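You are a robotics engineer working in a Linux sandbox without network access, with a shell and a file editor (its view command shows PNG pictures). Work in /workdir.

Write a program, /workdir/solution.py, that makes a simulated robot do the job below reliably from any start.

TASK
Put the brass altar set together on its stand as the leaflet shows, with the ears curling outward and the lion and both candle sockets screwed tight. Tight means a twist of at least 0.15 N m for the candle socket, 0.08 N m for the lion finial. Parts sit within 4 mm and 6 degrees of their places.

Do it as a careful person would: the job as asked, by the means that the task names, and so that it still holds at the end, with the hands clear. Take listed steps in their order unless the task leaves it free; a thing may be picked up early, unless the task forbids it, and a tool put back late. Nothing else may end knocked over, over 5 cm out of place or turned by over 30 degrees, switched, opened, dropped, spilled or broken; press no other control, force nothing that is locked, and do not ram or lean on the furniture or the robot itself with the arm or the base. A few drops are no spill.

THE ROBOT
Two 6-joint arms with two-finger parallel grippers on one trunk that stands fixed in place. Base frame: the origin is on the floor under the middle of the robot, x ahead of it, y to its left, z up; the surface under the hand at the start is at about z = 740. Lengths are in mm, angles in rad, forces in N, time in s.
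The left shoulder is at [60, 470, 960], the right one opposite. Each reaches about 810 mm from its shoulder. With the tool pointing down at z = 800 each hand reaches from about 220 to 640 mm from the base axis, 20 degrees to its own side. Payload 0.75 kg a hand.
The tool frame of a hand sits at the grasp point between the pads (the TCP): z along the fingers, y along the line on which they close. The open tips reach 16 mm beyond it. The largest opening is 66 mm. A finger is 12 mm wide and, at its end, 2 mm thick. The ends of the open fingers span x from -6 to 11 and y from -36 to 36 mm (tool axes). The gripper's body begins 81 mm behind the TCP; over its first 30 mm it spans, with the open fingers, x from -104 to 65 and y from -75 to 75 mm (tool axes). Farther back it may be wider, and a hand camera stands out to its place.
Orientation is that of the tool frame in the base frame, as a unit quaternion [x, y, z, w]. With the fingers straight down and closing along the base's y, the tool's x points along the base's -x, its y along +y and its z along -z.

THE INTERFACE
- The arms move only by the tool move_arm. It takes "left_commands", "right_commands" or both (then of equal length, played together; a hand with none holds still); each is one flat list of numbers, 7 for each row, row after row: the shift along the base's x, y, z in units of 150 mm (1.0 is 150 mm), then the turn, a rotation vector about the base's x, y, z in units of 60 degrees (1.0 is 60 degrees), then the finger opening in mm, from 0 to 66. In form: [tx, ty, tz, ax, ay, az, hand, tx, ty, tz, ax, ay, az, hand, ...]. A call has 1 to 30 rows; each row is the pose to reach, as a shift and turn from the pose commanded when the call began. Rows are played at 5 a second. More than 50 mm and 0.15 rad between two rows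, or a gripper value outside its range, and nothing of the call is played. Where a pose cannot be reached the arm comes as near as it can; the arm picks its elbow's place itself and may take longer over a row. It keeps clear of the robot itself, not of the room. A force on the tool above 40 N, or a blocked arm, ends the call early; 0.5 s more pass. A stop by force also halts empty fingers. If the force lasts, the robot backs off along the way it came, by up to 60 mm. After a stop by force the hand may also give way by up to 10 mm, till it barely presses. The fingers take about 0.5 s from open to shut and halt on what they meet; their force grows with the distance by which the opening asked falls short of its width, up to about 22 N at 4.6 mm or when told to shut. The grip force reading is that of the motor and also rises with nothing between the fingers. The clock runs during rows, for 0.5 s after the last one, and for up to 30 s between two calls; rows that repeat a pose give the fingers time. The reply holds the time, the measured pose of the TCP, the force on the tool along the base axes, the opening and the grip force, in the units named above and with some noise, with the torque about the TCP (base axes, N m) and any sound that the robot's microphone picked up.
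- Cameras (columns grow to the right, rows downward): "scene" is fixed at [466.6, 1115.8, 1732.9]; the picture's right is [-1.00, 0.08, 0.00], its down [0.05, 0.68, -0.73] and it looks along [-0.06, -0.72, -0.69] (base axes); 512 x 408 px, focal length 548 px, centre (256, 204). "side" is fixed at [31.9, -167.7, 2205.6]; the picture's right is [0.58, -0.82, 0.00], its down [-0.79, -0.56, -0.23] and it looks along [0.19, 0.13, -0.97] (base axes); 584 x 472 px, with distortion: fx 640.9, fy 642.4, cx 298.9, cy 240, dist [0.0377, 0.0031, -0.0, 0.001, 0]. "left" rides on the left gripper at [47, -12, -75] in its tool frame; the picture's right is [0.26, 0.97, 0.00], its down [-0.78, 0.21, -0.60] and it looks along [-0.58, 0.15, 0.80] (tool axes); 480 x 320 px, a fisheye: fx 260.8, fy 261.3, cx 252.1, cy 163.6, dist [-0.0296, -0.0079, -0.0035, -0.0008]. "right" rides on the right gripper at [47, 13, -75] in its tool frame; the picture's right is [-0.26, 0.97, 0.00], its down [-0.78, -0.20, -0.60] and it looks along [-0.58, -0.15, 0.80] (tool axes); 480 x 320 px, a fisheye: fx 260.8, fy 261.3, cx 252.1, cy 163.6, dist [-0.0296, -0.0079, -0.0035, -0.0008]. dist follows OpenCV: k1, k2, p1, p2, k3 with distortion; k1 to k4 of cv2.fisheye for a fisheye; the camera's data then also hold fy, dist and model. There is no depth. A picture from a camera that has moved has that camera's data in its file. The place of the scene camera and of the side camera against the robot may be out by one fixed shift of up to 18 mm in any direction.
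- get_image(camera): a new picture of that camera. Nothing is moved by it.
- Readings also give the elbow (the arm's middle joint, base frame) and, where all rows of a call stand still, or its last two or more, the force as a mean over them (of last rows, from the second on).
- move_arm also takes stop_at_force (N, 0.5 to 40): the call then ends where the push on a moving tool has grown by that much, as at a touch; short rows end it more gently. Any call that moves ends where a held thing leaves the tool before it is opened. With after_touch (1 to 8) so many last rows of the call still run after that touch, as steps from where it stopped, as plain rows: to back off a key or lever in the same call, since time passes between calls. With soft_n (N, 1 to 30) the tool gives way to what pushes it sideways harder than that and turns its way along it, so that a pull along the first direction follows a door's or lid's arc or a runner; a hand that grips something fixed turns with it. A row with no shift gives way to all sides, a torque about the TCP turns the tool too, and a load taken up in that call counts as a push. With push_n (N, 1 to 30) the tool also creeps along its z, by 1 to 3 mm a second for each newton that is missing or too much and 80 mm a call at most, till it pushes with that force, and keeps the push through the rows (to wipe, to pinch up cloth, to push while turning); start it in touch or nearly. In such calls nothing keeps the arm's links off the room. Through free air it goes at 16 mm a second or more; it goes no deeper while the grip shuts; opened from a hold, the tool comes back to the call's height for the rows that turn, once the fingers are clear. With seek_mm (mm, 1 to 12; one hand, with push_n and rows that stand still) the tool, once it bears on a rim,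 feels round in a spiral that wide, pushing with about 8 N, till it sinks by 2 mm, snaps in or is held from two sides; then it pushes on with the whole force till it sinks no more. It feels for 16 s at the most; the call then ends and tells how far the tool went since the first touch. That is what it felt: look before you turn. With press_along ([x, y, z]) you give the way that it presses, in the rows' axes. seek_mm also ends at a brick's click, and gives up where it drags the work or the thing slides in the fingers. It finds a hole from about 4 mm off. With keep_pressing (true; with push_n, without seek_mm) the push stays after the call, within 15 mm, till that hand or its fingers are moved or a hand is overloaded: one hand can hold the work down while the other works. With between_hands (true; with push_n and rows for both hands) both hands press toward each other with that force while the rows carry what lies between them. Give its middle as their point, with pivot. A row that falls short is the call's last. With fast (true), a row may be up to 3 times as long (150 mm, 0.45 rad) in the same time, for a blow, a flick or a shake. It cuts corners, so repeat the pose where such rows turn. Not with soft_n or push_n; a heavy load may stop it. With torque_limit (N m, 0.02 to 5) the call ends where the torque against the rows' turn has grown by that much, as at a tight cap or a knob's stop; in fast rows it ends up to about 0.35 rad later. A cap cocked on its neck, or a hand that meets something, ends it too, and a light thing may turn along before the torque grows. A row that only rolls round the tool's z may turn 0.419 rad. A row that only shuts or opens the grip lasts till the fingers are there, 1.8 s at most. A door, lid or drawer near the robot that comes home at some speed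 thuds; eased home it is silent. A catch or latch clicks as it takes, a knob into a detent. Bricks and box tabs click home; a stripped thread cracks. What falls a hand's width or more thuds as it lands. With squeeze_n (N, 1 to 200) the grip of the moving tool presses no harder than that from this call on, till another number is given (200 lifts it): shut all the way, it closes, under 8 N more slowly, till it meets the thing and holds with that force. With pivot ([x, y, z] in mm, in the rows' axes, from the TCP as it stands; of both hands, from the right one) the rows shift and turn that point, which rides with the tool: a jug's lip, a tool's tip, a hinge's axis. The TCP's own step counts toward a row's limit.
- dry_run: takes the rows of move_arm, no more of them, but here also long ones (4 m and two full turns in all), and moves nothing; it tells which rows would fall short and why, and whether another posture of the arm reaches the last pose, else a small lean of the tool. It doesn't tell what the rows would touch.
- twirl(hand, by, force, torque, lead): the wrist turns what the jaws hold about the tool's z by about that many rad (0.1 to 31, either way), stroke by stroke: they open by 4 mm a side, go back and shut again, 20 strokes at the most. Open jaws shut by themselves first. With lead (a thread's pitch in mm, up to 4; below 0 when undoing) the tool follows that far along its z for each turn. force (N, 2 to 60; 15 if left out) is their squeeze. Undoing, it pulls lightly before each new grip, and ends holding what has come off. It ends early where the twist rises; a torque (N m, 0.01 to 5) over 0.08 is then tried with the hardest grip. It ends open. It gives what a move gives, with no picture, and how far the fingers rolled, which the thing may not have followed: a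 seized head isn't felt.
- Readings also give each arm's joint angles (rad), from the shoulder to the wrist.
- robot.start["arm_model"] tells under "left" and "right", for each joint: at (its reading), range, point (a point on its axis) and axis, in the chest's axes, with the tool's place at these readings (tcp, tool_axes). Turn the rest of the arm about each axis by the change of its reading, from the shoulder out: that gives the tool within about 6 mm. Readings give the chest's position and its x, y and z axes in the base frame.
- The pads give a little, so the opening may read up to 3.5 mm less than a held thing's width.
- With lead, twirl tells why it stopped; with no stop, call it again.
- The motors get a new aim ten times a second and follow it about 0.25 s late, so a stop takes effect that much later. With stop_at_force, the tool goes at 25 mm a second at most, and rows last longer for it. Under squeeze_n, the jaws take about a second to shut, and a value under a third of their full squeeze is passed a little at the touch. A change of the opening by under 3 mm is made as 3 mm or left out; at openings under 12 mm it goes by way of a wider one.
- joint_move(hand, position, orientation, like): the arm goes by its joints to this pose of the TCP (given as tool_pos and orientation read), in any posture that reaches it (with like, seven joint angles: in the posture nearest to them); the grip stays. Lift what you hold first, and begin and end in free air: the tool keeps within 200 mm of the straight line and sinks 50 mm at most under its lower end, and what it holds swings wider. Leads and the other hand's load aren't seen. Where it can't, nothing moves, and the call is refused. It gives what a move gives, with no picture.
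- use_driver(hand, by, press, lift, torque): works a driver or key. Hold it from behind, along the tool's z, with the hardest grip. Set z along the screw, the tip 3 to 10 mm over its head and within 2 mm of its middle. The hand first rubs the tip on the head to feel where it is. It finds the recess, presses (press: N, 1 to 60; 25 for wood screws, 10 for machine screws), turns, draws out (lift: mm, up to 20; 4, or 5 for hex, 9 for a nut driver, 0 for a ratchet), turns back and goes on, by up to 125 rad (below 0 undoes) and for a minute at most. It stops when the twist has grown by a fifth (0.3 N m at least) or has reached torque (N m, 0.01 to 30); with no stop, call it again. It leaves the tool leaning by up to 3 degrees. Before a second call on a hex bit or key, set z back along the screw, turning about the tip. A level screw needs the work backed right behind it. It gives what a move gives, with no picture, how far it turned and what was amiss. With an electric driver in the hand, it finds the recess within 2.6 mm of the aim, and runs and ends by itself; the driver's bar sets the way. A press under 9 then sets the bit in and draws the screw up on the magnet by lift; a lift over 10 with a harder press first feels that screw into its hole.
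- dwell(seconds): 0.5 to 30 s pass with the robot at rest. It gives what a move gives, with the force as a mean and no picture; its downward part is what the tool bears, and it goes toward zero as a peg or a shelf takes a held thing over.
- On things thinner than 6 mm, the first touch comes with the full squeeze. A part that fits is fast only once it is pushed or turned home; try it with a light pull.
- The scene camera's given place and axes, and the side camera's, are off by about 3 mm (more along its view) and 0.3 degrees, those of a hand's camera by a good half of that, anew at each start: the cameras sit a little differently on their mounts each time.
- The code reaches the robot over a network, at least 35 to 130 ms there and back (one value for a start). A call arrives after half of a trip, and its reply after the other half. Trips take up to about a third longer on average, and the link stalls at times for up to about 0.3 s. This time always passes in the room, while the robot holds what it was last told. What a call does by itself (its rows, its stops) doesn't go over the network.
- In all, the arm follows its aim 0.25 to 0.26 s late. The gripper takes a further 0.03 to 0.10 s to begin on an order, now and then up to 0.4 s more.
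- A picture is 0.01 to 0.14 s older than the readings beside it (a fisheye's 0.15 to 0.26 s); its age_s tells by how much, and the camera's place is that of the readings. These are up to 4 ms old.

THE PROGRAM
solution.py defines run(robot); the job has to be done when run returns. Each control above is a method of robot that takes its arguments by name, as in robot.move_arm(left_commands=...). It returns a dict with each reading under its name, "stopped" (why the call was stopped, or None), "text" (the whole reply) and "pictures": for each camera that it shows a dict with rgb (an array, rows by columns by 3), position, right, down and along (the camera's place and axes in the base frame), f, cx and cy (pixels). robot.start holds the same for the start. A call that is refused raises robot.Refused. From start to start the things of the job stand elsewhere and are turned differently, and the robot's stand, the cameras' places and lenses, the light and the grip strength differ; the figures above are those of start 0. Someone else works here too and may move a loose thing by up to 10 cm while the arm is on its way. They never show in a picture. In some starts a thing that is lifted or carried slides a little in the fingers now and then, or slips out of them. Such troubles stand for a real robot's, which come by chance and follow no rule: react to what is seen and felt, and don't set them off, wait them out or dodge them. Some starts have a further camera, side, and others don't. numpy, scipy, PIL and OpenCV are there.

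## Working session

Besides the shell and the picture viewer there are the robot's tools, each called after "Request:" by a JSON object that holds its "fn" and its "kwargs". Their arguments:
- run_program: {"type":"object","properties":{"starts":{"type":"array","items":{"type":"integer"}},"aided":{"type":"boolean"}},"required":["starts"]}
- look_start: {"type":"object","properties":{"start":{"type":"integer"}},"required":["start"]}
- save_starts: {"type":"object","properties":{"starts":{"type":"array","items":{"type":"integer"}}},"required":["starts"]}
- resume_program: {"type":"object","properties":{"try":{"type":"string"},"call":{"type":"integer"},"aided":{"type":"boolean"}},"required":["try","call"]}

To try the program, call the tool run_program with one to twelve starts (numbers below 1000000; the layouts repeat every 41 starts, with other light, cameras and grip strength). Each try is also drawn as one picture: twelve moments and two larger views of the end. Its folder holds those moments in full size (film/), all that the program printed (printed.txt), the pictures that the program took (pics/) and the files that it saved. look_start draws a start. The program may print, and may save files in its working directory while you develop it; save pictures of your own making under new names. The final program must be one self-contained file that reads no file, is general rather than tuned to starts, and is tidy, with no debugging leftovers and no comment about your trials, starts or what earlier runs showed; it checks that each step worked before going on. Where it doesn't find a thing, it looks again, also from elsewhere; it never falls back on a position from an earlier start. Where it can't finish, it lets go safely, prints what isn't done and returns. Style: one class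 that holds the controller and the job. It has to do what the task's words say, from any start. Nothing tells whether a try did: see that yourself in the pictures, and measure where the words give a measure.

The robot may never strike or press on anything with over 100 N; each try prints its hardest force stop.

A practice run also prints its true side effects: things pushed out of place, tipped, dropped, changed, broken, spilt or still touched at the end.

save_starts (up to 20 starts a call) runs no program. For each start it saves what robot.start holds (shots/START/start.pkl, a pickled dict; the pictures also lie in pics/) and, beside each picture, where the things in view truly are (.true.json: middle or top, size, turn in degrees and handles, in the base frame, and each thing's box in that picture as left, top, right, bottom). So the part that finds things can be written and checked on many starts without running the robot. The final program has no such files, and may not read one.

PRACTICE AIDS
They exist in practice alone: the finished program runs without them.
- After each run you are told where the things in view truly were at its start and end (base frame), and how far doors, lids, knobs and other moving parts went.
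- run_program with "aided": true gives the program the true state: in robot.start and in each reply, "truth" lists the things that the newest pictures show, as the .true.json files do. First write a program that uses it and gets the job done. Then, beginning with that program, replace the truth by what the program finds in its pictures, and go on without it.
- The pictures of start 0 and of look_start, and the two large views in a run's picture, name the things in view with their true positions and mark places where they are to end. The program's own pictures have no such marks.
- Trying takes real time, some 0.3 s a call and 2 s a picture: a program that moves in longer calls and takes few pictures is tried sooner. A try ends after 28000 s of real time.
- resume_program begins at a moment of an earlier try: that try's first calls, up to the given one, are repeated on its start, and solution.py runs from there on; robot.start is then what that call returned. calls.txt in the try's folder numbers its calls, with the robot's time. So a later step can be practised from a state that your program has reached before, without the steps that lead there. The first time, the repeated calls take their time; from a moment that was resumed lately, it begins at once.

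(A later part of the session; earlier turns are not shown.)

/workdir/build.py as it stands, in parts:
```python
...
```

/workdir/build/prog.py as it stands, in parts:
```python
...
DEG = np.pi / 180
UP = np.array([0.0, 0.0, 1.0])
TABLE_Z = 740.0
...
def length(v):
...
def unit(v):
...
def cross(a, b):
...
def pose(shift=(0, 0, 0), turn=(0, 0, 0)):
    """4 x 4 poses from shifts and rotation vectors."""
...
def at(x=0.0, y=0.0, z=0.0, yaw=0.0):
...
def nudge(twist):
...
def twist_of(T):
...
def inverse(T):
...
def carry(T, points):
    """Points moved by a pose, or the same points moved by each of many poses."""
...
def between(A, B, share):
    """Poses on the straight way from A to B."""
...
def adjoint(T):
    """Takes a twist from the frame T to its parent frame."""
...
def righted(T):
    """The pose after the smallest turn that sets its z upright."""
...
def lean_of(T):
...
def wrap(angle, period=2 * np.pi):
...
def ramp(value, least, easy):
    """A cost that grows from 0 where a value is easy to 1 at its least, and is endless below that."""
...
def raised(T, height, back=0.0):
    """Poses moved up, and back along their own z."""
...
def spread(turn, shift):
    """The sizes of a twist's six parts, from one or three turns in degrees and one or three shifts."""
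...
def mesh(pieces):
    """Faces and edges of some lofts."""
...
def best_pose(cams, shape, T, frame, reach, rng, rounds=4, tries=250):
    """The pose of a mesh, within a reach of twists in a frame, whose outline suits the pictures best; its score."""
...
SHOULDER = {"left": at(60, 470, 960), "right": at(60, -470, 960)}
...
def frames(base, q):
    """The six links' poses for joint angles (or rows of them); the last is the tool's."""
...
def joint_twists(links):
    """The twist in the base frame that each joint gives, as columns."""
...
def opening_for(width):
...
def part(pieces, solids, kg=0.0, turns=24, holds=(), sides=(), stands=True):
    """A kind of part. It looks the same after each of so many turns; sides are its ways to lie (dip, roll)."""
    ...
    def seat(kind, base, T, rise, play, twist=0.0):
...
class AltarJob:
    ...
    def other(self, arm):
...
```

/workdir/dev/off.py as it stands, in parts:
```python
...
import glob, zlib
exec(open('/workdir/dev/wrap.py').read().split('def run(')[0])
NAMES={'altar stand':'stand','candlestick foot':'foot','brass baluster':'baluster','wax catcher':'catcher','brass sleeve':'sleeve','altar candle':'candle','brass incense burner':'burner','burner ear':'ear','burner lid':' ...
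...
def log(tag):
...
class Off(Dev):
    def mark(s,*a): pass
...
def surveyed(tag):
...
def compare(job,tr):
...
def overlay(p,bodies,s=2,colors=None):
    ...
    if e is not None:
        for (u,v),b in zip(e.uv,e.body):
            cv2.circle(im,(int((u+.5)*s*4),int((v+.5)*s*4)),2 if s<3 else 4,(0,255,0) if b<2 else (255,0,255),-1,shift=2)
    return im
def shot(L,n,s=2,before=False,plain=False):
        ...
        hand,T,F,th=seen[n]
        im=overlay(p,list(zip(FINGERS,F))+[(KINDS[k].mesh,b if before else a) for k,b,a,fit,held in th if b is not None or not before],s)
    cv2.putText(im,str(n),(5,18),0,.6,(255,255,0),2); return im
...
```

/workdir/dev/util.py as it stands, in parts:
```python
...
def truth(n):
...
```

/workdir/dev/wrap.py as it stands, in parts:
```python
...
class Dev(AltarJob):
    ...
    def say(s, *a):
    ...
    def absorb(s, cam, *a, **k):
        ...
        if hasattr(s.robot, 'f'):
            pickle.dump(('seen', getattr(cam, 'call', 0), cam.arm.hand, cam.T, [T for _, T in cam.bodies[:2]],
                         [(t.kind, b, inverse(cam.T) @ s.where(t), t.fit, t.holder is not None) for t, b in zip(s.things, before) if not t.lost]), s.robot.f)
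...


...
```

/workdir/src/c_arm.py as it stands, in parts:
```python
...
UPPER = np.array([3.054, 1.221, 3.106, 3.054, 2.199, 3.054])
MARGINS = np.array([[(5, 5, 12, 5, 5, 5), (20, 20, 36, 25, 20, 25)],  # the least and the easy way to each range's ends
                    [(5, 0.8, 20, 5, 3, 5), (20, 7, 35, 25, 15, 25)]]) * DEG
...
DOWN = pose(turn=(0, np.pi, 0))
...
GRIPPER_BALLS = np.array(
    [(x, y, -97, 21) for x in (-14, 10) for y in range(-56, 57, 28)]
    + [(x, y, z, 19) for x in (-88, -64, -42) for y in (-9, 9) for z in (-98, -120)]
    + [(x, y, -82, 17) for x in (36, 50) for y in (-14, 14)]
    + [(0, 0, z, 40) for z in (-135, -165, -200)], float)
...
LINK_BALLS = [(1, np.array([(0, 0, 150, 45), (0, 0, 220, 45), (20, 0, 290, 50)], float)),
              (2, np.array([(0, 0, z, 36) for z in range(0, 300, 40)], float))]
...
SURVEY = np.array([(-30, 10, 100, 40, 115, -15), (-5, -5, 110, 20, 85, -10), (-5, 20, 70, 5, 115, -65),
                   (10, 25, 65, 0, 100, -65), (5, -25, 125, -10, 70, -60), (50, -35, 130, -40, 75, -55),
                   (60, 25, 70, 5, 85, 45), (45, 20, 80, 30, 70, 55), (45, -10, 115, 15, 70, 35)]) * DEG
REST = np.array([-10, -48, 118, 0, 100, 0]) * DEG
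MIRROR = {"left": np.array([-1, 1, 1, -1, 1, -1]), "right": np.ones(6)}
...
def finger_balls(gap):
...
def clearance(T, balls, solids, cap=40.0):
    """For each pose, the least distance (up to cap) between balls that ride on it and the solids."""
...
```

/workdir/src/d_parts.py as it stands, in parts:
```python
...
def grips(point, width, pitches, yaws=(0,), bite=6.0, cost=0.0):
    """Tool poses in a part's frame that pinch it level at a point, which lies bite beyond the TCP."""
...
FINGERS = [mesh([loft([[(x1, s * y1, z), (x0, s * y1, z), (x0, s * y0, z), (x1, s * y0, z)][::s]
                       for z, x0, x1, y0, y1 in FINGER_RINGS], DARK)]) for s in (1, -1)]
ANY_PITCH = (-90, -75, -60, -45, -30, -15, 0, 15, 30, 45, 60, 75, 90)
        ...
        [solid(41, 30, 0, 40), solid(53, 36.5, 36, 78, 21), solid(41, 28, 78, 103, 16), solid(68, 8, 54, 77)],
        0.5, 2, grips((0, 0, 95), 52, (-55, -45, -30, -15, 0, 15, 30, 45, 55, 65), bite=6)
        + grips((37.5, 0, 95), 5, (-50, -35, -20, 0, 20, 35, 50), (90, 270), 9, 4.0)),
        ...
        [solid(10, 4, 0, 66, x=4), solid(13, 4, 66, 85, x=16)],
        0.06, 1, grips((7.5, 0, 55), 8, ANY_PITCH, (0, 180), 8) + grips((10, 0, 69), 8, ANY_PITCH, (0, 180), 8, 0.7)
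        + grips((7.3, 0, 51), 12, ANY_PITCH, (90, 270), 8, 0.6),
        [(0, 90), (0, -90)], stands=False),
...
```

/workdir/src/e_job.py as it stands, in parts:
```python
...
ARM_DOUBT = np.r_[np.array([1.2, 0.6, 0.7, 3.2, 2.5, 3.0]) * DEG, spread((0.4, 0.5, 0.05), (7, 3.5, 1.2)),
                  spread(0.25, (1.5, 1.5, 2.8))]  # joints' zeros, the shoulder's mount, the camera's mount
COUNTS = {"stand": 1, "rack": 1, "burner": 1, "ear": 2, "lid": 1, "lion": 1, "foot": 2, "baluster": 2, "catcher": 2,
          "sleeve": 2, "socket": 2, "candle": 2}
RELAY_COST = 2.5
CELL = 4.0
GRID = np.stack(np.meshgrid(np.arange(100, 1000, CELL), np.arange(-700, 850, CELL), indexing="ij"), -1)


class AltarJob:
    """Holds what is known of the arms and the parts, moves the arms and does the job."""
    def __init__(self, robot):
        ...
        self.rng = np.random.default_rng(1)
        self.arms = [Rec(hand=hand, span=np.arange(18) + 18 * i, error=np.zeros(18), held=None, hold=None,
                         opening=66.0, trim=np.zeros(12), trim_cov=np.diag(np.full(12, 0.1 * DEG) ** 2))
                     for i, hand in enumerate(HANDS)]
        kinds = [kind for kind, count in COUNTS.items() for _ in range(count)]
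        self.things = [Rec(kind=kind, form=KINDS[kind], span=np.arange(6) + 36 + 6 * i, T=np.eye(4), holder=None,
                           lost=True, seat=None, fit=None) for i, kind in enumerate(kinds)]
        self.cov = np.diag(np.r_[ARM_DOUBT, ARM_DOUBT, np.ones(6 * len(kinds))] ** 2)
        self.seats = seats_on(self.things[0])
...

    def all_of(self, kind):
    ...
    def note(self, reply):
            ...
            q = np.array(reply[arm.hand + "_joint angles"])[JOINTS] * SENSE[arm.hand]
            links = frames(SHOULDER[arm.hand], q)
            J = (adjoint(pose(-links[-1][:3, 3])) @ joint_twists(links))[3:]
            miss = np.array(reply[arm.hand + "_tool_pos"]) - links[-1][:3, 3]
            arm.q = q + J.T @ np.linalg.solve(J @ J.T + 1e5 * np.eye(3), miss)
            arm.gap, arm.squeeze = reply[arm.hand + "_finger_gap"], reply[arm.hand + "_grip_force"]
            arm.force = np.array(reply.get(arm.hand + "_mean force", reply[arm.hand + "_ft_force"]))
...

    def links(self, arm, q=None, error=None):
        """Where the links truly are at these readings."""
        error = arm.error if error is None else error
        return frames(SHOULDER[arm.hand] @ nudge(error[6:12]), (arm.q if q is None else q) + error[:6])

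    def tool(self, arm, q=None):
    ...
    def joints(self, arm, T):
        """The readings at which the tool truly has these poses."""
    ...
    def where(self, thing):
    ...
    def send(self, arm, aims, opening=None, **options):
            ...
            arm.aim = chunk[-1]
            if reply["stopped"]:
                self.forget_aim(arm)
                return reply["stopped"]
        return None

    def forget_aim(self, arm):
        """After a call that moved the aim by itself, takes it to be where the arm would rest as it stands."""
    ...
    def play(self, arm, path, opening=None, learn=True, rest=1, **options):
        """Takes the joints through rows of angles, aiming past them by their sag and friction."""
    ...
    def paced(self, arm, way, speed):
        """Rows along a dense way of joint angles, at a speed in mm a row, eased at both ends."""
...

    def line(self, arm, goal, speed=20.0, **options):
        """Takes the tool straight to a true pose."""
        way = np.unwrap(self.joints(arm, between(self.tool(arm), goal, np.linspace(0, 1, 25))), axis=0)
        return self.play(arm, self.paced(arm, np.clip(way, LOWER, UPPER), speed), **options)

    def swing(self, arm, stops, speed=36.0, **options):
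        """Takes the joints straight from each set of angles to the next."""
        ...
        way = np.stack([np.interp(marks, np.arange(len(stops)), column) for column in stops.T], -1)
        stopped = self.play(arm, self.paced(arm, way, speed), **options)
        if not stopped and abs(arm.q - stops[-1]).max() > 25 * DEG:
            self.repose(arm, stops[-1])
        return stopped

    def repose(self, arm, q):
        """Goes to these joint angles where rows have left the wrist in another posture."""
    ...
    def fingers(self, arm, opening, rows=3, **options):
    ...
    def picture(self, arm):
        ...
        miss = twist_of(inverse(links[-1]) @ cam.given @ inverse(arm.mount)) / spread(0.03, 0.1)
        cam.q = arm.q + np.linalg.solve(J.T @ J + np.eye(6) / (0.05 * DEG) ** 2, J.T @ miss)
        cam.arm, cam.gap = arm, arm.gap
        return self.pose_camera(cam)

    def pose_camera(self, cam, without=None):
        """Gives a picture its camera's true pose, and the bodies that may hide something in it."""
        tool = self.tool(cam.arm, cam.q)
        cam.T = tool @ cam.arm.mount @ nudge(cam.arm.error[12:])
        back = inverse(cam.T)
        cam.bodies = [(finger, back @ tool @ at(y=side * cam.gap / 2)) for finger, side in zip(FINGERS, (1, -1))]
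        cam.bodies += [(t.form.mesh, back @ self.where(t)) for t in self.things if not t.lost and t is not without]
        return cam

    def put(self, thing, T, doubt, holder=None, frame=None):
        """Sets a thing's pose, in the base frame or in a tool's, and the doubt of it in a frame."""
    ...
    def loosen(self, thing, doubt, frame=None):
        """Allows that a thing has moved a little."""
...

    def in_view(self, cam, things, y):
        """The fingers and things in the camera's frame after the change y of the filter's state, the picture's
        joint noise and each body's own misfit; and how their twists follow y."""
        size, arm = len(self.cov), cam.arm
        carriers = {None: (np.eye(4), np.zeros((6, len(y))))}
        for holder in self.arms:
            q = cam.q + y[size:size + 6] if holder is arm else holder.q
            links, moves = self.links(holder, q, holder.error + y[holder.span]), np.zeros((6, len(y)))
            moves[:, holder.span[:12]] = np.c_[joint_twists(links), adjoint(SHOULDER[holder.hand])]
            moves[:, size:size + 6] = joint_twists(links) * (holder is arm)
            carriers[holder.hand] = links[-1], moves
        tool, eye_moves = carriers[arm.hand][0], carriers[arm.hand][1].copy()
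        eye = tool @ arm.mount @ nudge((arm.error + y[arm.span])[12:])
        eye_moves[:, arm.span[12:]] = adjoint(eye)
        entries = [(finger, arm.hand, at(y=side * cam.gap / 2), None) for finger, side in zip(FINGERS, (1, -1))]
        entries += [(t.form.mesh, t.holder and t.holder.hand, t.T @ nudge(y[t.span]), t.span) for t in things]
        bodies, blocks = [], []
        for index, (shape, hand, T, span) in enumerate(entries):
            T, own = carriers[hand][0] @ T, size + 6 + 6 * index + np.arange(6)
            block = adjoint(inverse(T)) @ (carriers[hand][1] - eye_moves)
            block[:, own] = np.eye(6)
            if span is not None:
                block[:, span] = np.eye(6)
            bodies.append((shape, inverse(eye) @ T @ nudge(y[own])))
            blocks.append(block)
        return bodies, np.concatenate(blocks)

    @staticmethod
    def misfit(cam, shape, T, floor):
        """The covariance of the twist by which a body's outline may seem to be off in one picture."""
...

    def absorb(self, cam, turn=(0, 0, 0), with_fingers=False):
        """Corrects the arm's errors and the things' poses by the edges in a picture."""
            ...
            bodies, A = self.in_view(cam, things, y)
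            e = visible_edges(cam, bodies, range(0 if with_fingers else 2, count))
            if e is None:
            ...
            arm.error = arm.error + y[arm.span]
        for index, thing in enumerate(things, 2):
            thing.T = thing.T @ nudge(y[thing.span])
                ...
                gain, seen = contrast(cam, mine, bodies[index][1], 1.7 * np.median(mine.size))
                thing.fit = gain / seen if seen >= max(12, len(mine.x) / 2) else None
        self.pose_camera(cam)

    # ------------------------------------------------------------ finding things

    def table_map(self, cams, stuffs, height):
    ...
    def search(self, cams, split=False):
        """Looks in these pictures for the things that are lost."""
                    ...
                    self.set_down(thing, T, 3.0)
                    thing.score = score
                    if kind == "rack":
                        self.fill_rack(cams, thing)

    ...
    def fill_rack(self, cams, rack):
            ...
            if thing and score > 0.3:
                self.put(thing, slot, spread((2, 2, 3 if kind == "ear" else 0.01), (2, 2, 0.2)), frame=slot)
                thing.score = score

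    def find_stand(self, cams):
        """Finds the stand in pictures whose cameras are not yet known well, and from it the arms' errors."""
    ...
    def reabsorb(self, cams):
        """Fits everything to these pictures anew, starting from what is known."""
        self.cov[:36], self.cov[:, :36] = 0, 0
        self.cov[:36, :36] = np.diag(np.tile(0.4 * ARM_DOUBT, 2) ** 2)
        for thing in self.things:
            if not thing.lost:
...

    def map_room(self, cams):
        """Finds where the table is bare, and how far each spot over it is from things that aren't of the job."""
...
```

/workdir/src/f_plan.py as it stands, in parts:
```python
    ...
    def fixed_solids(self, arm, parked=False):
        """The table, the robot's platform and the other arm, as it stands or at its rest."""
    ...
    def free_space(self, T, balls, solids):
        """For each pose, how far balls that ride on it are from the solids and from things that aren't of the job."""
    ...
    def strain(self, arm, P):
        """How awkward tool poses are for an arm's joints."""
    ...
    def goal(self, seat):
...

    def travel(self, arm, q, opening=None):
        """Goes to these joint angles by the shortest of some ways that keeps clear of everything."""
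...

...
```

View /workdir/runs/013_start2/film.png

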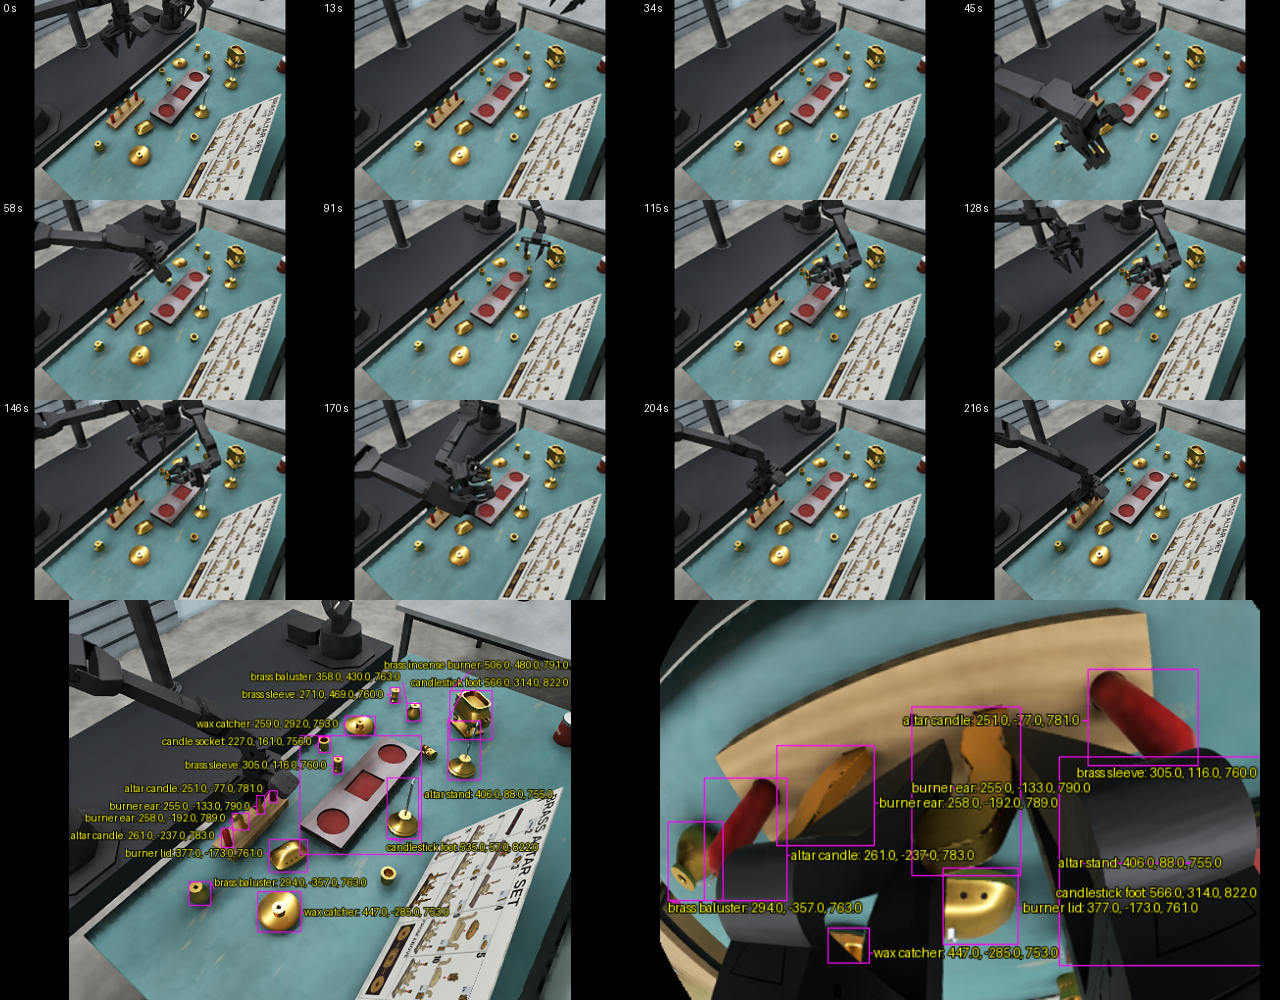

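View /workdir/v/a.png

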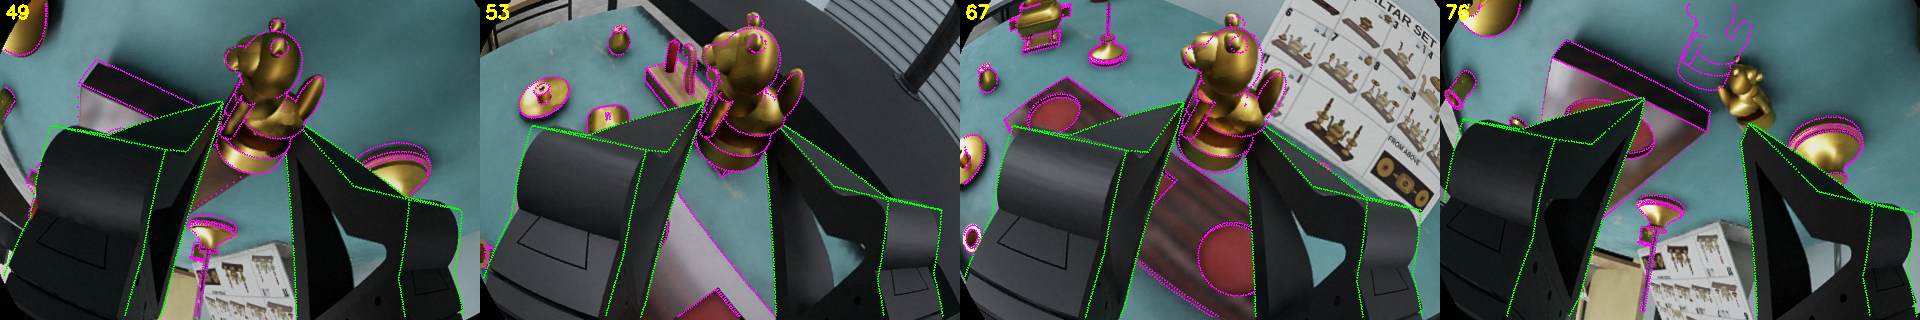

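```bash
cd /workdir && cp -r src old/src2 && python - <<'E'
import re
p='src/e_job.py'; s=open(p).read()
def rep(a,b,n=1):
    global s
    assert s.count(a)>=1,a
    s=s.replace(a,b) if n==0 else s.replace(a,b,n)
rep('''                  spread(0.25, (1.5, 1.5, 2.8))]  # joints' zeros, the shoulder's mount, the camera's mount
''','''                  spread(0.25, (1.5, 1.5, 2.8))]  # joints' zeros, the shoulder's mount, the camera's mount
ROUNDING = 0.032 * DEG  # of the joints' readings
''')
rep('''span=np.arange(18) + 18 * i, error=np.zeros(18), held=None, hold=None,
                         opening=66.0,''','''span=np.arange(24) + 24 * i, error=np.zeros(24), held=None, hold=None,
                         read=np.zeros(6), opening=66.0,''')
rep('span=np.arange(6) + 36 + 6 * i','span=np.arange(6) + 48 + 6 * i')
rep('np.r_[ARM_DOUBT, ARM_DOUBT, np.ones(6 * len(kinds))]','np.r_[ARM_DOUBT, np.zeros(6), ARM_DOUBT, np.zeros(6), np.ones(6 * len(kinds))]')
rep('''            links = frames(SHOULDER[arm.hand], q)
            J = (adjoint(pose(-links[-1][:3, 3])) @ joint_twists(links))[3:]
            miss = np.array(reply[arm.hand + "_tool_pos"]) - links[-1][:3, 3]
            arm.q = q + J.T @ np.linalg.solve(J @ J.T + 1e5 * np.eye(3), miss)
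''','''            if abs(q - arm.read).max() > 0.04 * DEG:
                links = frames(SHOULDER[arm.hand], q)
                J = (adjoint(pose(-links[-1][:3, 3])) @ joint_twists(links))[3:]
                miss = np.array(reply[arm.hand + "_tool_pos"]) - links[-1][:3, 3]
                arm.read, arm.q = q, q + J.T @ np.linalg.solve(J @ J.T + 1e5 * np.eye(3), miss)
                self.new_stance(arm)
''')
rep('''    def links(self, arm, q=None, error=None):
        """Where the links truly are at these readings."""
        error = arm.error if error is None else error
        return frames(SHOULDER[arm.hand] @ nudge(error[6:12]), (arm.q if q is None else q) + error[:6])
''','''    def new_stance(self, arm):
        """Forgets what pictures have told of the rounding of an arm's readings."""
        span = arm.span[18:]
        arm.error[18:], self.cov[span], self.cov[:, span] = 0, 0, 0
        self.cov[span, span] = ROUNDING ** 2

    def links(self, arm, q=None, error=None):
        """Where the links truly are at these readings."""
        error = arm.error if error is None else error
        return frames(SHOULDER[arm.hand] @ nudge(error[6:12]), (arm.q if q is None else q) + error[:6] + error[18:])
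''')
rep('''            if reply["stopped"]:
                self.forget_aim(arm)
                return reply["stopped"]
''','''            if reply["stopped"] or "out of reach" in reply["text"]:
                self.forget_aim(arm)
                self.say("stopped:", reply["stopped"] or reply["text"].split("out of reach")[1][:150])  # dev
                return reply["stopped"] or "out of reach"
''')
rep('''        cam.q = arm.q + np.linalg.solve(J.T @ J + np.eye(6) / (0.05 * DEG) ** 2, J.T @ miss)
        cam.arm, cam.gap = arm, arm.gap
''','''        arm.q = arm.q + np.linalg.solve(J.T @ J + np.eye(6) / (0.05 * DEG) ** 2, J.T @ miss)
        cam.arm, cam.stances = arm, [Rec(arm=a, q=a.q, gap=a.gap, read=a.read) for a in (arm, self.other(arm))]
''')
rep('''        tool = self.tool(cam.arm, cam.q)
        cam.T = tool @ cam.arm.mount @ nudge(cam.arm.error[12:])
        back = inverse(cam.T)
        cam.bodies = [(finger, back @ tool @ at(y=side * cam.gap / 2)) for finger, side in zip(FINGERS, (1, -1))]
''','''        tools = [self.tool(stance.arm, stance.q) for stance in cam.stances]
        cam.T = tools[0] @ cam.arm.mount @ nudge(cam.arm.error[12:18])
        back = inverse(cam.T)
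        cam.bodies = [(finger, back @ tool @ at(y=side * stance.gap / 2))
                      for tool, stance in zip(tools, cam.stances) for finger, side in zip(FINGERS, (1, -1))]
''')
i=s.index('    def in_view('); j=s.index('    @staticmethod\n    def misfit')
s=s[:i]+'''    def in_view(self, cam, things, y):
        """The fingers and things in the camera's frame after the change y of the filter's state and of each body's
        own misfit; and how their twists follow y."""
        arm, carriers, entries = cam.arm, {None: (np.eye(4), np.zeros((6, len(y))))}, []
        for stance in cam.stances:
            hand, span = stance.arm.hand, stance.arm.span
            links, moves = self.links(stance.arm, stance.q, stance.arm.error + y[span]), np.zeros((6, len(y)))
            moves[:, span[:6]] = moves[:, span[18:]] = joint_twists(links)
            moves[:, span[6:12]] = adjoint(SHOULDER[hand])
            carriers[hand] = links[-1], moves
            entries += [(finger, hand, at(y=side * stance.gap / 2), None) for finger, side in zip(FINGERS, (1, -1))]
        entries += [(t.form.mesh, t.holder and t.holder.hand, t.T @ nudge(y[t.span]), t.span) for t in things]
        tool, eye_moves = carriers[arm.hand][0], carriers[arm.hand][1].copy()
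        eye = tool @ arm.mount @ nudge((arm.error + y[arm.span])[12:18])
        eye_moves[:, arm.span[12:18]] = adjoint(eye)
        bodies, blocks = [], []
        for index, (shape, hand, T, span) in enumerate(entries):
            T, own = carriers[hand][0] @ T, len(self.cov) + 6 * index + np.arange(6)
            block = adjoint(inverse(T)) @ (carriers[hand][1] - eye_moves)
            block[:, own] = np.eye(6)
            if span is not None:
                block[:, span] = np.eye(6)
            bodies.append((shape, inverse(eye) @ T @ nudge(y[own])))
            blocks.append(block)
        return bodies, np.concatenate(blocks)

'''+s[j:]
rep('''        self.pose_camera(cam)
        things = [thing for thing in self.things if not thing.lost]
        size, count = len(self.cov), len(things) + 2
        self.cov[cam.arm.span, cam.arm.span] += (0.006 * ARM_DOUBT) ** 2
        prior = block_diag(self.cov, np.eye(6) * (0.035 * DEG) ** 2,
                           *[self.misfit(cam, *body, 0.08 if i > 1 else 0.8) for i, body in enumerate(cam.bodies)])
''','''        stale = cam.stances[0].read is not cam.arm.read
        if stale:
            self.new_stance(cam.arm)
        self.pose_camera(cam)
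        things = [thing for thing in self.things if not thing.lost]
        size, count = len(self.cov), len(things) + 4
        self.cov[cam.arm.span[:18], cam.arm.span[:18]] += (0.006 * ARM_DOUBT) ** 2
        prior = block_diag(self.cov, *[self.misfit(cam, *body, 0.08 if index > 3 else 0.8)
                                       for index, body in enumerate(cam.bodies)])
''')
rep('range(0 if with_fingers else 2, count))','[0, 1] * with_fingers + list(range(4, count)))')
rep('for index, thing in enumerate(things, 2):','for index, thing in enumerate(things, 4):')
rep('''                thing.fit = gain / seen if seen >= max(12, len(mine.x) / 2) else None
        self.pose_camera(cam)
''','''                thing.fit = gain / seen if seen >= max(12, len(mine.x) / 2) else None
        if stale:
            self.new_stance(cam.arm)
        self.pose_camera(cam)
''')
rep('''        self.cov[:36], self.cov[:, :36] = 0, 0
        self.cov[:36, :36] = np.diag(np.tile(0.4 * ARM_DOUBT, 2) ** 2)
''','''        self.cov[:48], self.cov[:, :48] = 0, 0
        self.cov[:48, :48] = np.diag(np.tile(np.r_[0.4 * ARM_DOUBT, np.full(6, ROUNDING)], 2) ** 2)
''')
rep('''                    thing.score = score
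                    if kind''','''                    if kind''')
rep('''frame=slot)
                thing.score = score
''','''frame=slot)
''')
rep('''        stopped = self.play(arm, self.paced(arm, way, speed), **options)
        if not stopped and abs(arm.q - stops[-1]).max() > 25 * DEG:
            self.repose(arm, stops[-1])
        return stopped
''','''        stopped = self.play(arm, self.paced(arm, way, speed), **options)
        if not stopped and abs(arm.q - stops[-1]).max() > 25 * DEG:
            self.say("REPOSE", arm.q / DEG, stops / DEG)  # dev
            self.repose(arm, stops[-1])
        return stopped
''')
open(p,'w').write(s)

p='src/d_parts.py'; s=open(p).read()
rep('grips((0, 0, 95), 52,','grips((0, 0, 95), 56,')
rep('''grips((7.5, 0, 55), 8, ANY_PITCH, (0, 180), 8) + grips((10, 0, 69), 8, ANY_PITCH, (0, 180), 8, 0.7)
        + grips((7.3, 0, 51), 12, ANY_PITCH, (90, 270), 8, 0.6),''','''grips((6.5, 0, 55), 7.5, ANY_PITCH, (0, 180), 8) + grips((10, 0, 69), 7.5, ANY_PITCH, (0, 180), 8, 0.7),''')
open(p,'w').write(s)

p='dev/wrap.py'; s=open(p).read()
rep("[T for _, T in cam.bodies[:2]]","[T for _, T in cam.bodies[:4]]")
open(p,'w').write(s)
p='dev/off.py'; s=open(p).read()
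rep("list(zip(FINGERS,F))","list(zip(FINGERS*2,F))")
rep("(0,255,0) if b<2 else","(0,255,0) if bodies[b][0] in FINGERS[:0] or any(bodies[b][0] is f for f in FINGERS) else")
open(p,'w').write(s)
E
cd dev && export OMP_NUM_THREADS=1 && cat > t1.py <<'E'
from off import *
for tag,ns in (('013_start2',(49,53,67)),('013_start12',(50,54,69)),('013_start19',(49,52,67))):
  calls,seen=log(tag); ref=None
  for n in sorted(seen):
    if n<45 or n>72 or seen[n][0]!='left': continue
    for k,b,a,fit,held in seen[n][3]:
        if held:
            M=np.array(calls[0][2]['left_tool_pos'])
            ref=a if ref is None else ref
            print(tag,n,twist_of(inverse(ref)@a)/spread(1,1),fit)
E
cd .. && python build.py && cd dev && python t1.py
```

```text
1445 lines
013_start2 49 [0. 0. 0. 0. 0. 0.] 0.6344992050874406
013_start2 53 [-0.25  0.88  0.39  0.22 -0.59  0.65] 0.4620261437908496
013_start2 67 [-0.2   1.52  0.48 -0.7  -0.03  1.01] 0.6434888438133874
013_start12 50 [0. 0. 0. 0. 0. 0.] 0.6026057791537669
013_start12 54 [-0.48  0.25 -0.2   0.75 -0.67  0.54] 0.553130493576741
013_start12 69 [-0.1   0.4  -0.29  0.34  0.72  0.42] 0.580392156862745
013_start19 49 [0. 0. 0. 0. 0. 0.] 0.6321315623023404
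013_start19 52 [-0.56 -0.03  0.21 -0.44 -0.62 -1.25] 0.5599306389222355
013_start19 67 [-0.49 -0.32  0.18  0.88  1.01 -1.17] 0.6124984187223277
```

```bash
cd /workdir && python - <<'E'
def rep(a,b):
    global s
    assert s.count(a)==1,(s.count(a),a)
    s=s.replace(a,b)
p='src/e_job.py'; s=open(p).read()
rep('''    def line(self, arm, goal, speed=20.0, **options):
        """Takes the tool straight to a true pose."""
        way = np.unwrap(self.joints(arm, between(self.tool(arm), goal, np.linspace(0, 1, 25))), axis=0)
        return''','''    def line(self, arm, *goals, speed=20.0, **options):
        """Takes the tool straight from each true pose to the next."""
        poses = [between(*ends, np.linspace(0, 1, 25)) for ends in zip((self.tool(arm), *goals), goals)]
        way = np.unwrap(self.joints(arm, np.concatenate(poses)), axis=0)
        return''')
open(p,'w').write(s)

p='src/f_plan.py'; s=open(p).read()
i=s.index('    def travel(')
s=s[:i]+'''    def route(self, arm, q, opening):
        """The shortest of some ways to these joint angles that keeps clear of everything, and its room to spare.
        An empty hand keeps high; a load stays low."""
        balls = np.r_[GRIPPER_BALLS, finger_balls(arm.gap if arm.held else max(opening, arm.gap))]
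        if arm.held:
            balls = np.r_[balls, np.c_[carry(arm.held.T, arm.held.form.balls[:, :3]), np.full(24, 3.0)]]
        solids, lift = self.solids() + self.fixed_solids(arm), np.array([0, -1, 0.15, 0, 0.85, 0]) * DEG
        ways = [[arm.q + a * lift, q + b * lift] for a, b in itertools.product((0, 3, 6, 10, 15, 22, 30), repeat=2)]
        ways += [[end + self.rng.uniform(0, 35) * lift + self.rng.normal(0, size, 6) * [4, 6, 12, 10, 15, 15] * DEG
                  for end in (arm.q, q)] for size in np.linspace(0.3, 2, 120)]
        ways = [np.array([arm.q, *np.clip(way, *ROOMY), q]) for way in ways]
        best = (-np.inf, None)
        for stops in sorted(ways, key=lambda way: length(np.diff(way, axis=0) * [3, 3, 2, 1, 1, 0.5]).sum()):
            count = np.ceil(length(np.diff(stops, axis=0) * [3, 3, 2, 1, 1, 0.6]) / (6 * DEG)).astype(int) + 1
            links = self.links(arm, np.concatenate([np.linspace(*ends, n) for *ends, n in zip(stops, stops[1:], count)]))
            space = np.min([self.free_space(links[link], b, solids) for link, b in LINK_BALLS + [(5, balls)]], 0)
            height = (carry(links[5], balls[:, :3])[..., 2] - balls[:, 3]).min(1) - TABLE_Z
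            first, last = (length(links[5][:, :3, 3] - links[5][end, :3, 3]) for end in (0, -1))
            spare = space + 3 - np.minimum(np.minimum(space[0] + 0.15 * first, space[-1] + 0.15 * last), 28)
            if not arm.held:
                wanted = np.minimum(np.minimum(height[0] + 0.6 * first, height[-1] + 0.6 * last), 190)
                spare = np.minimum(spare, 0.05 * (height - wanted + 30))
            best = max(best, (spare.min() + 3 * min(space.min() - min(space[0], space[-1], 3), 0), stops[1:]),
                       key=lambda entry: entry[0])
            if best[0] >= 0:
                break
        return best

    def travel(self, arm, q, opening=None):
        opening = arm.opening if opening is None else opening
        spare, stops = self.route(arm, q, opening)
        if spare < -3: self.say("travel spare", round(spare, 1))  # dev
        if spare < -20:
            raise RuntimeError(f"the {arm.hand} arm has no free way")
        if self.swing(arm, stops, 24.0 if arm.held else 36.0, opening=opening):
            raise RuntimeError(f"the {arm.hand} arm was stopped on its way")

    def other(self, arm):
        return self.arms[arm is self.arms[0]]

    def park(self, arm):
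        if abs(arm.q - REST * MIRROR[arm.hand]).max() > 6 * DEG:
            self.travel(arm, REST * MIRROR[arm.hand])

    def viewpoint(self, arm, points, shunned=(), steep=0.0, nearest=140.0):
        """Joint angles, with a free way there, at which an arm's camera shows some points well: from across the
        shunned lines of sight, and with a sight that falls by about so much. None if there are none."""
        count, middle = 8000, np.mean(points, 0)
        sight = unit(self.rng.normal(size=(count, 3)))
        sight[:, 2] = -abs(sight[:, 2])
        far = self.rng.uniform(nearest, nearest + 300, count)
        right = unit(cross(sight, self.rng.normal(size=(count, 3))))
        eye = pose(middle - far[:, None] * sight)
        eye[:, :3, :3] = np.stack([right, cross(sight, right), sight], -1)
        P = eye @ pose(turn=(-14 * DEG, 0, 0)) @ inverse(arm.mount)
        cost = 0.5 * self.strain(arm, P) + far / 80 + 4 * (sight[:, 2] + steep) ** 2
        cost += sum(3 * (sight @ line) ** 2 for line in shunned)
        order = np.argsort(cost)[:500]
        order = order[np.isfinite(cost[order])]
        P, eye, cost = P[order], eye[order, :3, 3], cost[order]
        solids, q = self.solids() + self.fixed_solids(arm), self.joints(arm, P)
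        links, other = self.links(arm, q), self.other(arm)
        for link, balls in LINK_BALLS + [(5, np.r_[GRIPPER_BALLS, finger_balls(66)])]:
            cost += ramp(self.free_space(links[link], balls, solids), 25, 40)
        balls = np.r_[GRIPPER_BALLS, finger_balls(other.gap)]
        spots = carry(self.tool(other), balls[:, :3])
        for point in points:
            rays = unit(eye - point)
            reach = np.clip((spots - point) @ rays.T, 0, 500)
            miss = length((spots - point)[:, None] - reach[..., None] * rays) - balls[:, 3:]
            marks = pose(point + rays[:, None] * np.arange(16, 220, 6)[:, None])
            hidden = (miss.min(0) < 1) | (clearance(marks, np.zeros((1, 4)), self.solids(), 5.0).min(1) < 0)
            cost += 6.0 * hidden / len(points)
        return next((q[k] for k in np.argsort(cost)[:6] if np.isfinite(cost[k]) and self.route(arm, q[k], 66)[0] > -8),
                    None)
'''
open(p,'w').write(s)

p='src/c_arm.py'; s=open(p).read()
rep('''MARGINS = np.array(''','''ROOMY = np.array([(-160, -90, 34, -160, 12, -165), (160, 66, 160, 160, 116, 165)]) * DEG  # for the ways between
MARGINS = np.array(''')
open(p,'w').write(s)
E
cat > src/g_work.py <<'E'
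    # ------------------------------------------------------------ looking

    def survey(self):
        """Pictures of the whole table from both hands."""
        cams = []
        for arm, other in (self.arms, self.arms[::-1]):
            self.swing(other, [REST * MIRROR[other.hand]], opening=66)
            for q in SURVEY * MIRROR[arm.hand]:
                self.swing(arm, [q], opening=66)
                cams.append(self.picture(arm))
        return cams

    def study(self, cams):
        self.find_stand(cams)
        self.search(cams)
        self.reabsorb(cams)
        self.search(cams)
        self.search(cams, split=True)
        self.map_room([self.pose_camera(cam) for cam in cams])

    def follow(self, cams, thing, reach):
        """Allows for a thing having shifted within a reach, and moves it to where it suits the pictures clearly
        better. Returns how well it suits them."""
        local = inverse(self.tool(thing.holder)) if thing.holder else np.eye(4)
        T, shape = self.where(thing), thing.form.mesh
        frame = self.tool(thing.holder) @ PADS if thing.holder else pose(T[:3, 3])
        cams = [self.pose_camera(cam, thing) for cam in cams]
        stay = best_pose(cams, shape, T, frame, 0 * reach, self.rng, 1, 1)[1]
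        moved, score = best_pose(cams, shape, T, frame, reach, self.rng, 5)
        if score > max(stay + 0.13, 0.35):
            self.say("follow", thing.kind, round(stay, 2), round(score, 2), twist_of(inverse(frame) @ moved @ inverse(T) @ frame) / spread(1, 1))  # dev
            self.put(thing, local @ moved, 0.25 * reach, thing.holder, local @ frame)
            return score
        self.loosen(thing, 0.06 * reach, local @ frame)
        return stay

    def look(self, arm, thing=None, reach=None, also=()):
        """Takes a picture and learns from it; a thing may be sought in it within a reach."""
        cam = self.picture(arm)
        cam.score = self.follow([cam, *also], thing, reach) if thing else None
        self.absorb(cam)
        return cam

    # ------------------------------------------------------------ taking and placing

    def move(self, arm, *goals, **options):
        """A straight move that has to get there."""
        stopped = self.line(arm, *goals, **options)
        if stopped or length(self.tool(arm)[:3, 3] - goals[-1][:3, 3]) > 9:
            raise RuntimeError(f"the {arm.hand} hand was stopped short")

    def settle(self, arm, target, within, tries=3):
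        """Brings the tool to a pose, as closely as its readings tell."""
        for _ in range(tries):
            miss = twist_of(inverse(target) @ self.tool(arm))
            if length(miss[3:]) < within and length(miss[:3]) < 1.2 * within * DEG:
                break
            self.move(arm, target, speed=12.0)

    def pick(self, arm, thing, index):
        hold = thing.form.holds[index]
        costs, places = self.pick_costs(arm, thing)
        grasp = inverse(thing.T) @ places[costs[index].argmin()] @ hold.T
        self.park(self.other(arm))
        self.travel(arm, self.joints(arm, raised(thing.T @ grasp, 35, 35)), opening_for(hold.width))
        for back in (35, 0):
            self.settle(arm, raised(thing.T @ grasp, back, back), 1.0 + back / 3, 2)
            cam = self.look(arm, thing, spread((0, 0, 8 * (thing.form.turns < 3)), (6, 6, 0)))
            self.say("pick", back, "score", round(cam.score, 2), "off", twist_of(inverse(raised(thing.T @ grasp, back, back)) @ self.tool(arm)) / spread(1, 1))  # dev
        self.settle(arm, thing.T @ grasp, 0.8, 2)
        before = self.tool(arm)  # dev
        self.fingers(arm, 0)
        self.say("gap", arm.gap, "of", hold.width, "moved", twist_of(inverse(before) @ self.tool(arm)) / spread(1, 1))  # dev
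        if not hold.width - 6 < arm.gap < hold.width + 5:
            raise RuntimeError(f"the fingers missed the {thing.kind}")
        self.take_over(arm, thing, hold)
        self.move(arm, raised(self.tool(arm), (thing.seat.rise if thing.seat else 15) + 20), speed=10.0)
        cam = self.look(arm, thing, SLIDE)
        self.say("held", round(cam.score, 2), "in hand", twist_of(grasp @ thing.T) / spread(1, 1), "gap", arm.gap, "F", arm.force)  # dev

    def take_over(self, arm, thing, hold):
        """Notes that a thing now rides in the fingers, which have centred it."""
        T = inverse(self.tool(arm)) @ thing.T
        T = at(y=-carry(T, hold.point)[1]) @ T
        self.put(thing, T, spread((1.0, 1.5, 2.0), (0.8, 0.3, 0.6)), arm, pose(carry(T, hold.point)))
        arm.held, arm.hold = thing, hold

    def offset(self, thing, seat):
        """Where a thing's foot is against its seat, along the base's axes."""
        return self.where(thing)[:3, 3] - self.goal(seat)[:3, 3]

    def align(self, arm, seat, target, shunned):
        """Brings the held thing just over its seat's mouth, while the other hand watches from the side."""
        thing, viewer = arm.held, self.other(arm)
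        self.settle(arm, target(seat.rise + 6), 1.5)
        own = self.look(arm, thing, SLIDE)
        foot = self.where(thing)[:3, 3]
        points = [foot + 4 * UP, foot - 10 * UP, carry(self.where(thing), thing.form.mesh.middle)]
        shunned = shunned or [unit(foot - own.T[:3, 3])]
        q = self.viewpoint(viewer, points, shunned[-2:], 0.3) if seat.base else None
        if q is not None:
            self.travel(viewer, q, 66)
            before = self.offset(thing, seat)  # dev
            cam = self.look(viewer, thing, SLIDE, [own])
            self.say("view", round(own.score, 2), round(cam.score, 2), "sight", unit(foot - cam.T[:3, 3]), length(foot - cam.T[:3, 3]).round(), "cos", (unit(foot - cam.T[:3, 3]) @ shunned[0]).round(2), "changed", self.offset(thing, seat) - before)  # dev
            shunned = shunned + [unit(foot - cam.T[:3, 3])]
        for attempt in range(6):
            self.move(arm, target(seat.rise + 10), target(seat.rise + 2.5), speed=5.0)
            self.look(arm if q is None or attempt % 2 else viewer)
            self.say("hover", self.offset(thing, seat) - seat.rise * UP, "lean", (lean_of(self.where(thing)) / DEG).round(1))  # dev
            if length(self.offset(thing, seat)[:2]) < seat.play * (1 + 0.1 * attempt) and lean_of(self.where(thing)) < 1.2 * DEG:
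                break
        return shunned

    def place(self, arm, seat):
        thing, shunned = arm.held, []
        hold = Rec(T=inverse(thing.T), width=arm.hold.width)
        turn = self.turns_at(seat, thing)[self.seat_costs(arm, thing, seat, [hold])[0].argmin()]

        def target(height):
            return raised(self.goal(seat) @ turn @ inverse(thing.T), height)

        def tell(what):  # dev
            self.say(what, "off", twist_of(inverse(self.goal(seat) @ turn) @ self.where(thing)) / spread(1, 1), "F", arm.force, "gap", arm.gap)  # dev

        self.travel(arm, self.joints(arm, target(seat.rise + 20)))
        for attempt in range(4):
            shunned = self.align(arm, seat, target, shunned)
            self.line(arm, target(max(seat.rise - 9, -3)), speed=3.0, learn=False)
            tell("entered")  # dev
            if seat.twist or self.offset(thing, seat)[2] < max(seat.rise - 4, 3.5) or not seat.base:
                break
            self.line(arm, target(seat.rise + 8), speed=5.0, learn=False)
        else:
            raise RuntimeError(f"the {thing.kind} doesn't go in")
        if seat.twist:
            self.look(self.other(arm))
            tell("seen")  # dev
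            self.turn = turn  # dev
            self.mark("screw")  # dev
        self.park(self.other(arm))
        if seat.twist:
            self.screw(arm, seat)
        elif seat.rise > 6:
            self.line(arm, target(-3), speed=8.0, learn=False)
            tell("down")  # dev
        self.let_go(arm, seat)
        self.move(arm, raised(self.tool(arm), 35, 35), speed=10.0)
        cam = self.look(arm, thing, spread(3, 4))
        tell(f"left {cam.score:.2f}")  # dev
        if seat.rise > 30:
            self.move(arm, raised(self.tool(arm), seat.rise - 30))

    def screw(self, arm, seat):
        pass

    def let_go(self, arm, seat):
        thing = arm.held
        T = self.where(thing)
        self.fingers(arm, opening_for(arm.hold.width))
        arm.held = None
        if seat.base is not None:
            T = righted(T)
            thing.seat, seat.thing, seat.done = seat, thing, True
        self.put(thing, T, spread((0.3, 0.3, 1.5), (1, 1, 1.5)) if seat.base else spread(2, 1.5), frame=pose(T[:3, 3]))

    def next_leg(self, seats):
        """The best first leg toward these seats, which are for one kind of part."""
        things = [thing for thing in self.all_of(seats[0].kind) if not thing.seat and not thing.lost]
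        legs = [[self.plan(thing, seat, relay=False) for seat in seats] for thing in things]
        pairings = [list(zip(order, range(len(seats)))) for order in itertools.permutations(range(len(things)))]
        pairs = min(pairings, key=lambda pairs: sum(min(legs[t][s].cost, 12) for t, s in pairs))
        t, s = min(pairs, key=lambda pair: legs[pair[0]][pair[1]].cost)
        return self.plan(things[t], seats[s]) if legs[t][s].cost > RELAY_COST + 1.5 else legs[t][s]

    def work(self):
        if self.room is None:
            self.study(self.survey())
        while not all(seat.done for seat in self.seats):
            kind = next(seat.kind for seat in self.seats if not seat.done)
            self.mark(kind)  # dev
            leg = self.next_leg([seat for seat in self.seats if seat.kind == kind and not seat.done])
            self.say("leg", leg.arm.hand, "cost", round(leg.cost, 2), "pitch", np.round(lean_of(leg.thing.form.holds[leg.hold].T @ DOWN) / DEG), "hold", leg.hold, "relay" if leg.seat.base is None else "")  # dev
            if leg.cost == np.inf:
                raise RuntimeError("no way")
            self.pick(leg.arm, leg.thing, leg.hold)
            self.place(leg.arm, leg.seat)


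def run(robot):
    AltarJob(robot).work()
E
python - <<'E'
p='/workdir/src/e_job.py'; s=open(p).read()
s=s.replace('RELAY_COST = 2.5\n','RELAY_COST = 2.5\nPADS = at(2.5, 0, 10)\nSLIDE = spread((2, 15, 3), (7, 0.7, 7))  # how far a thing may shift between the pads\n')
open(p,'w').write(s)
E
cat > dev/x_noears.py <<'E'
_w=Dev.work
def work(s):
    s.seats=[x for x in s.seats if x.kind not in ('ear','candle')]
    _w(s)
Dev.work=work
E
export OMP_NUM_THREADS=1; python build.py dev/x_noears.py; cd dev; python - <<'E'
from off import *
job,cams=surveyed('013_start12'); t=time.time(); job.study(cams); print(time.time()-t); print(compare(job,truth(12)))
E
```

```text
1507 lines
18.16335654258728
shift [1.8 2.8] dyaw 0.25  bur:1.0 ear:0.6 ear:1.1 lid:1.2 foo:1.9 foo:0.7 bal:0.4 bal:1.5 cat:0.8 cat:1.4 sle:1.2 sle:1.5 soc:350.4 soc:0.8 can:0.8 can:0.8
```

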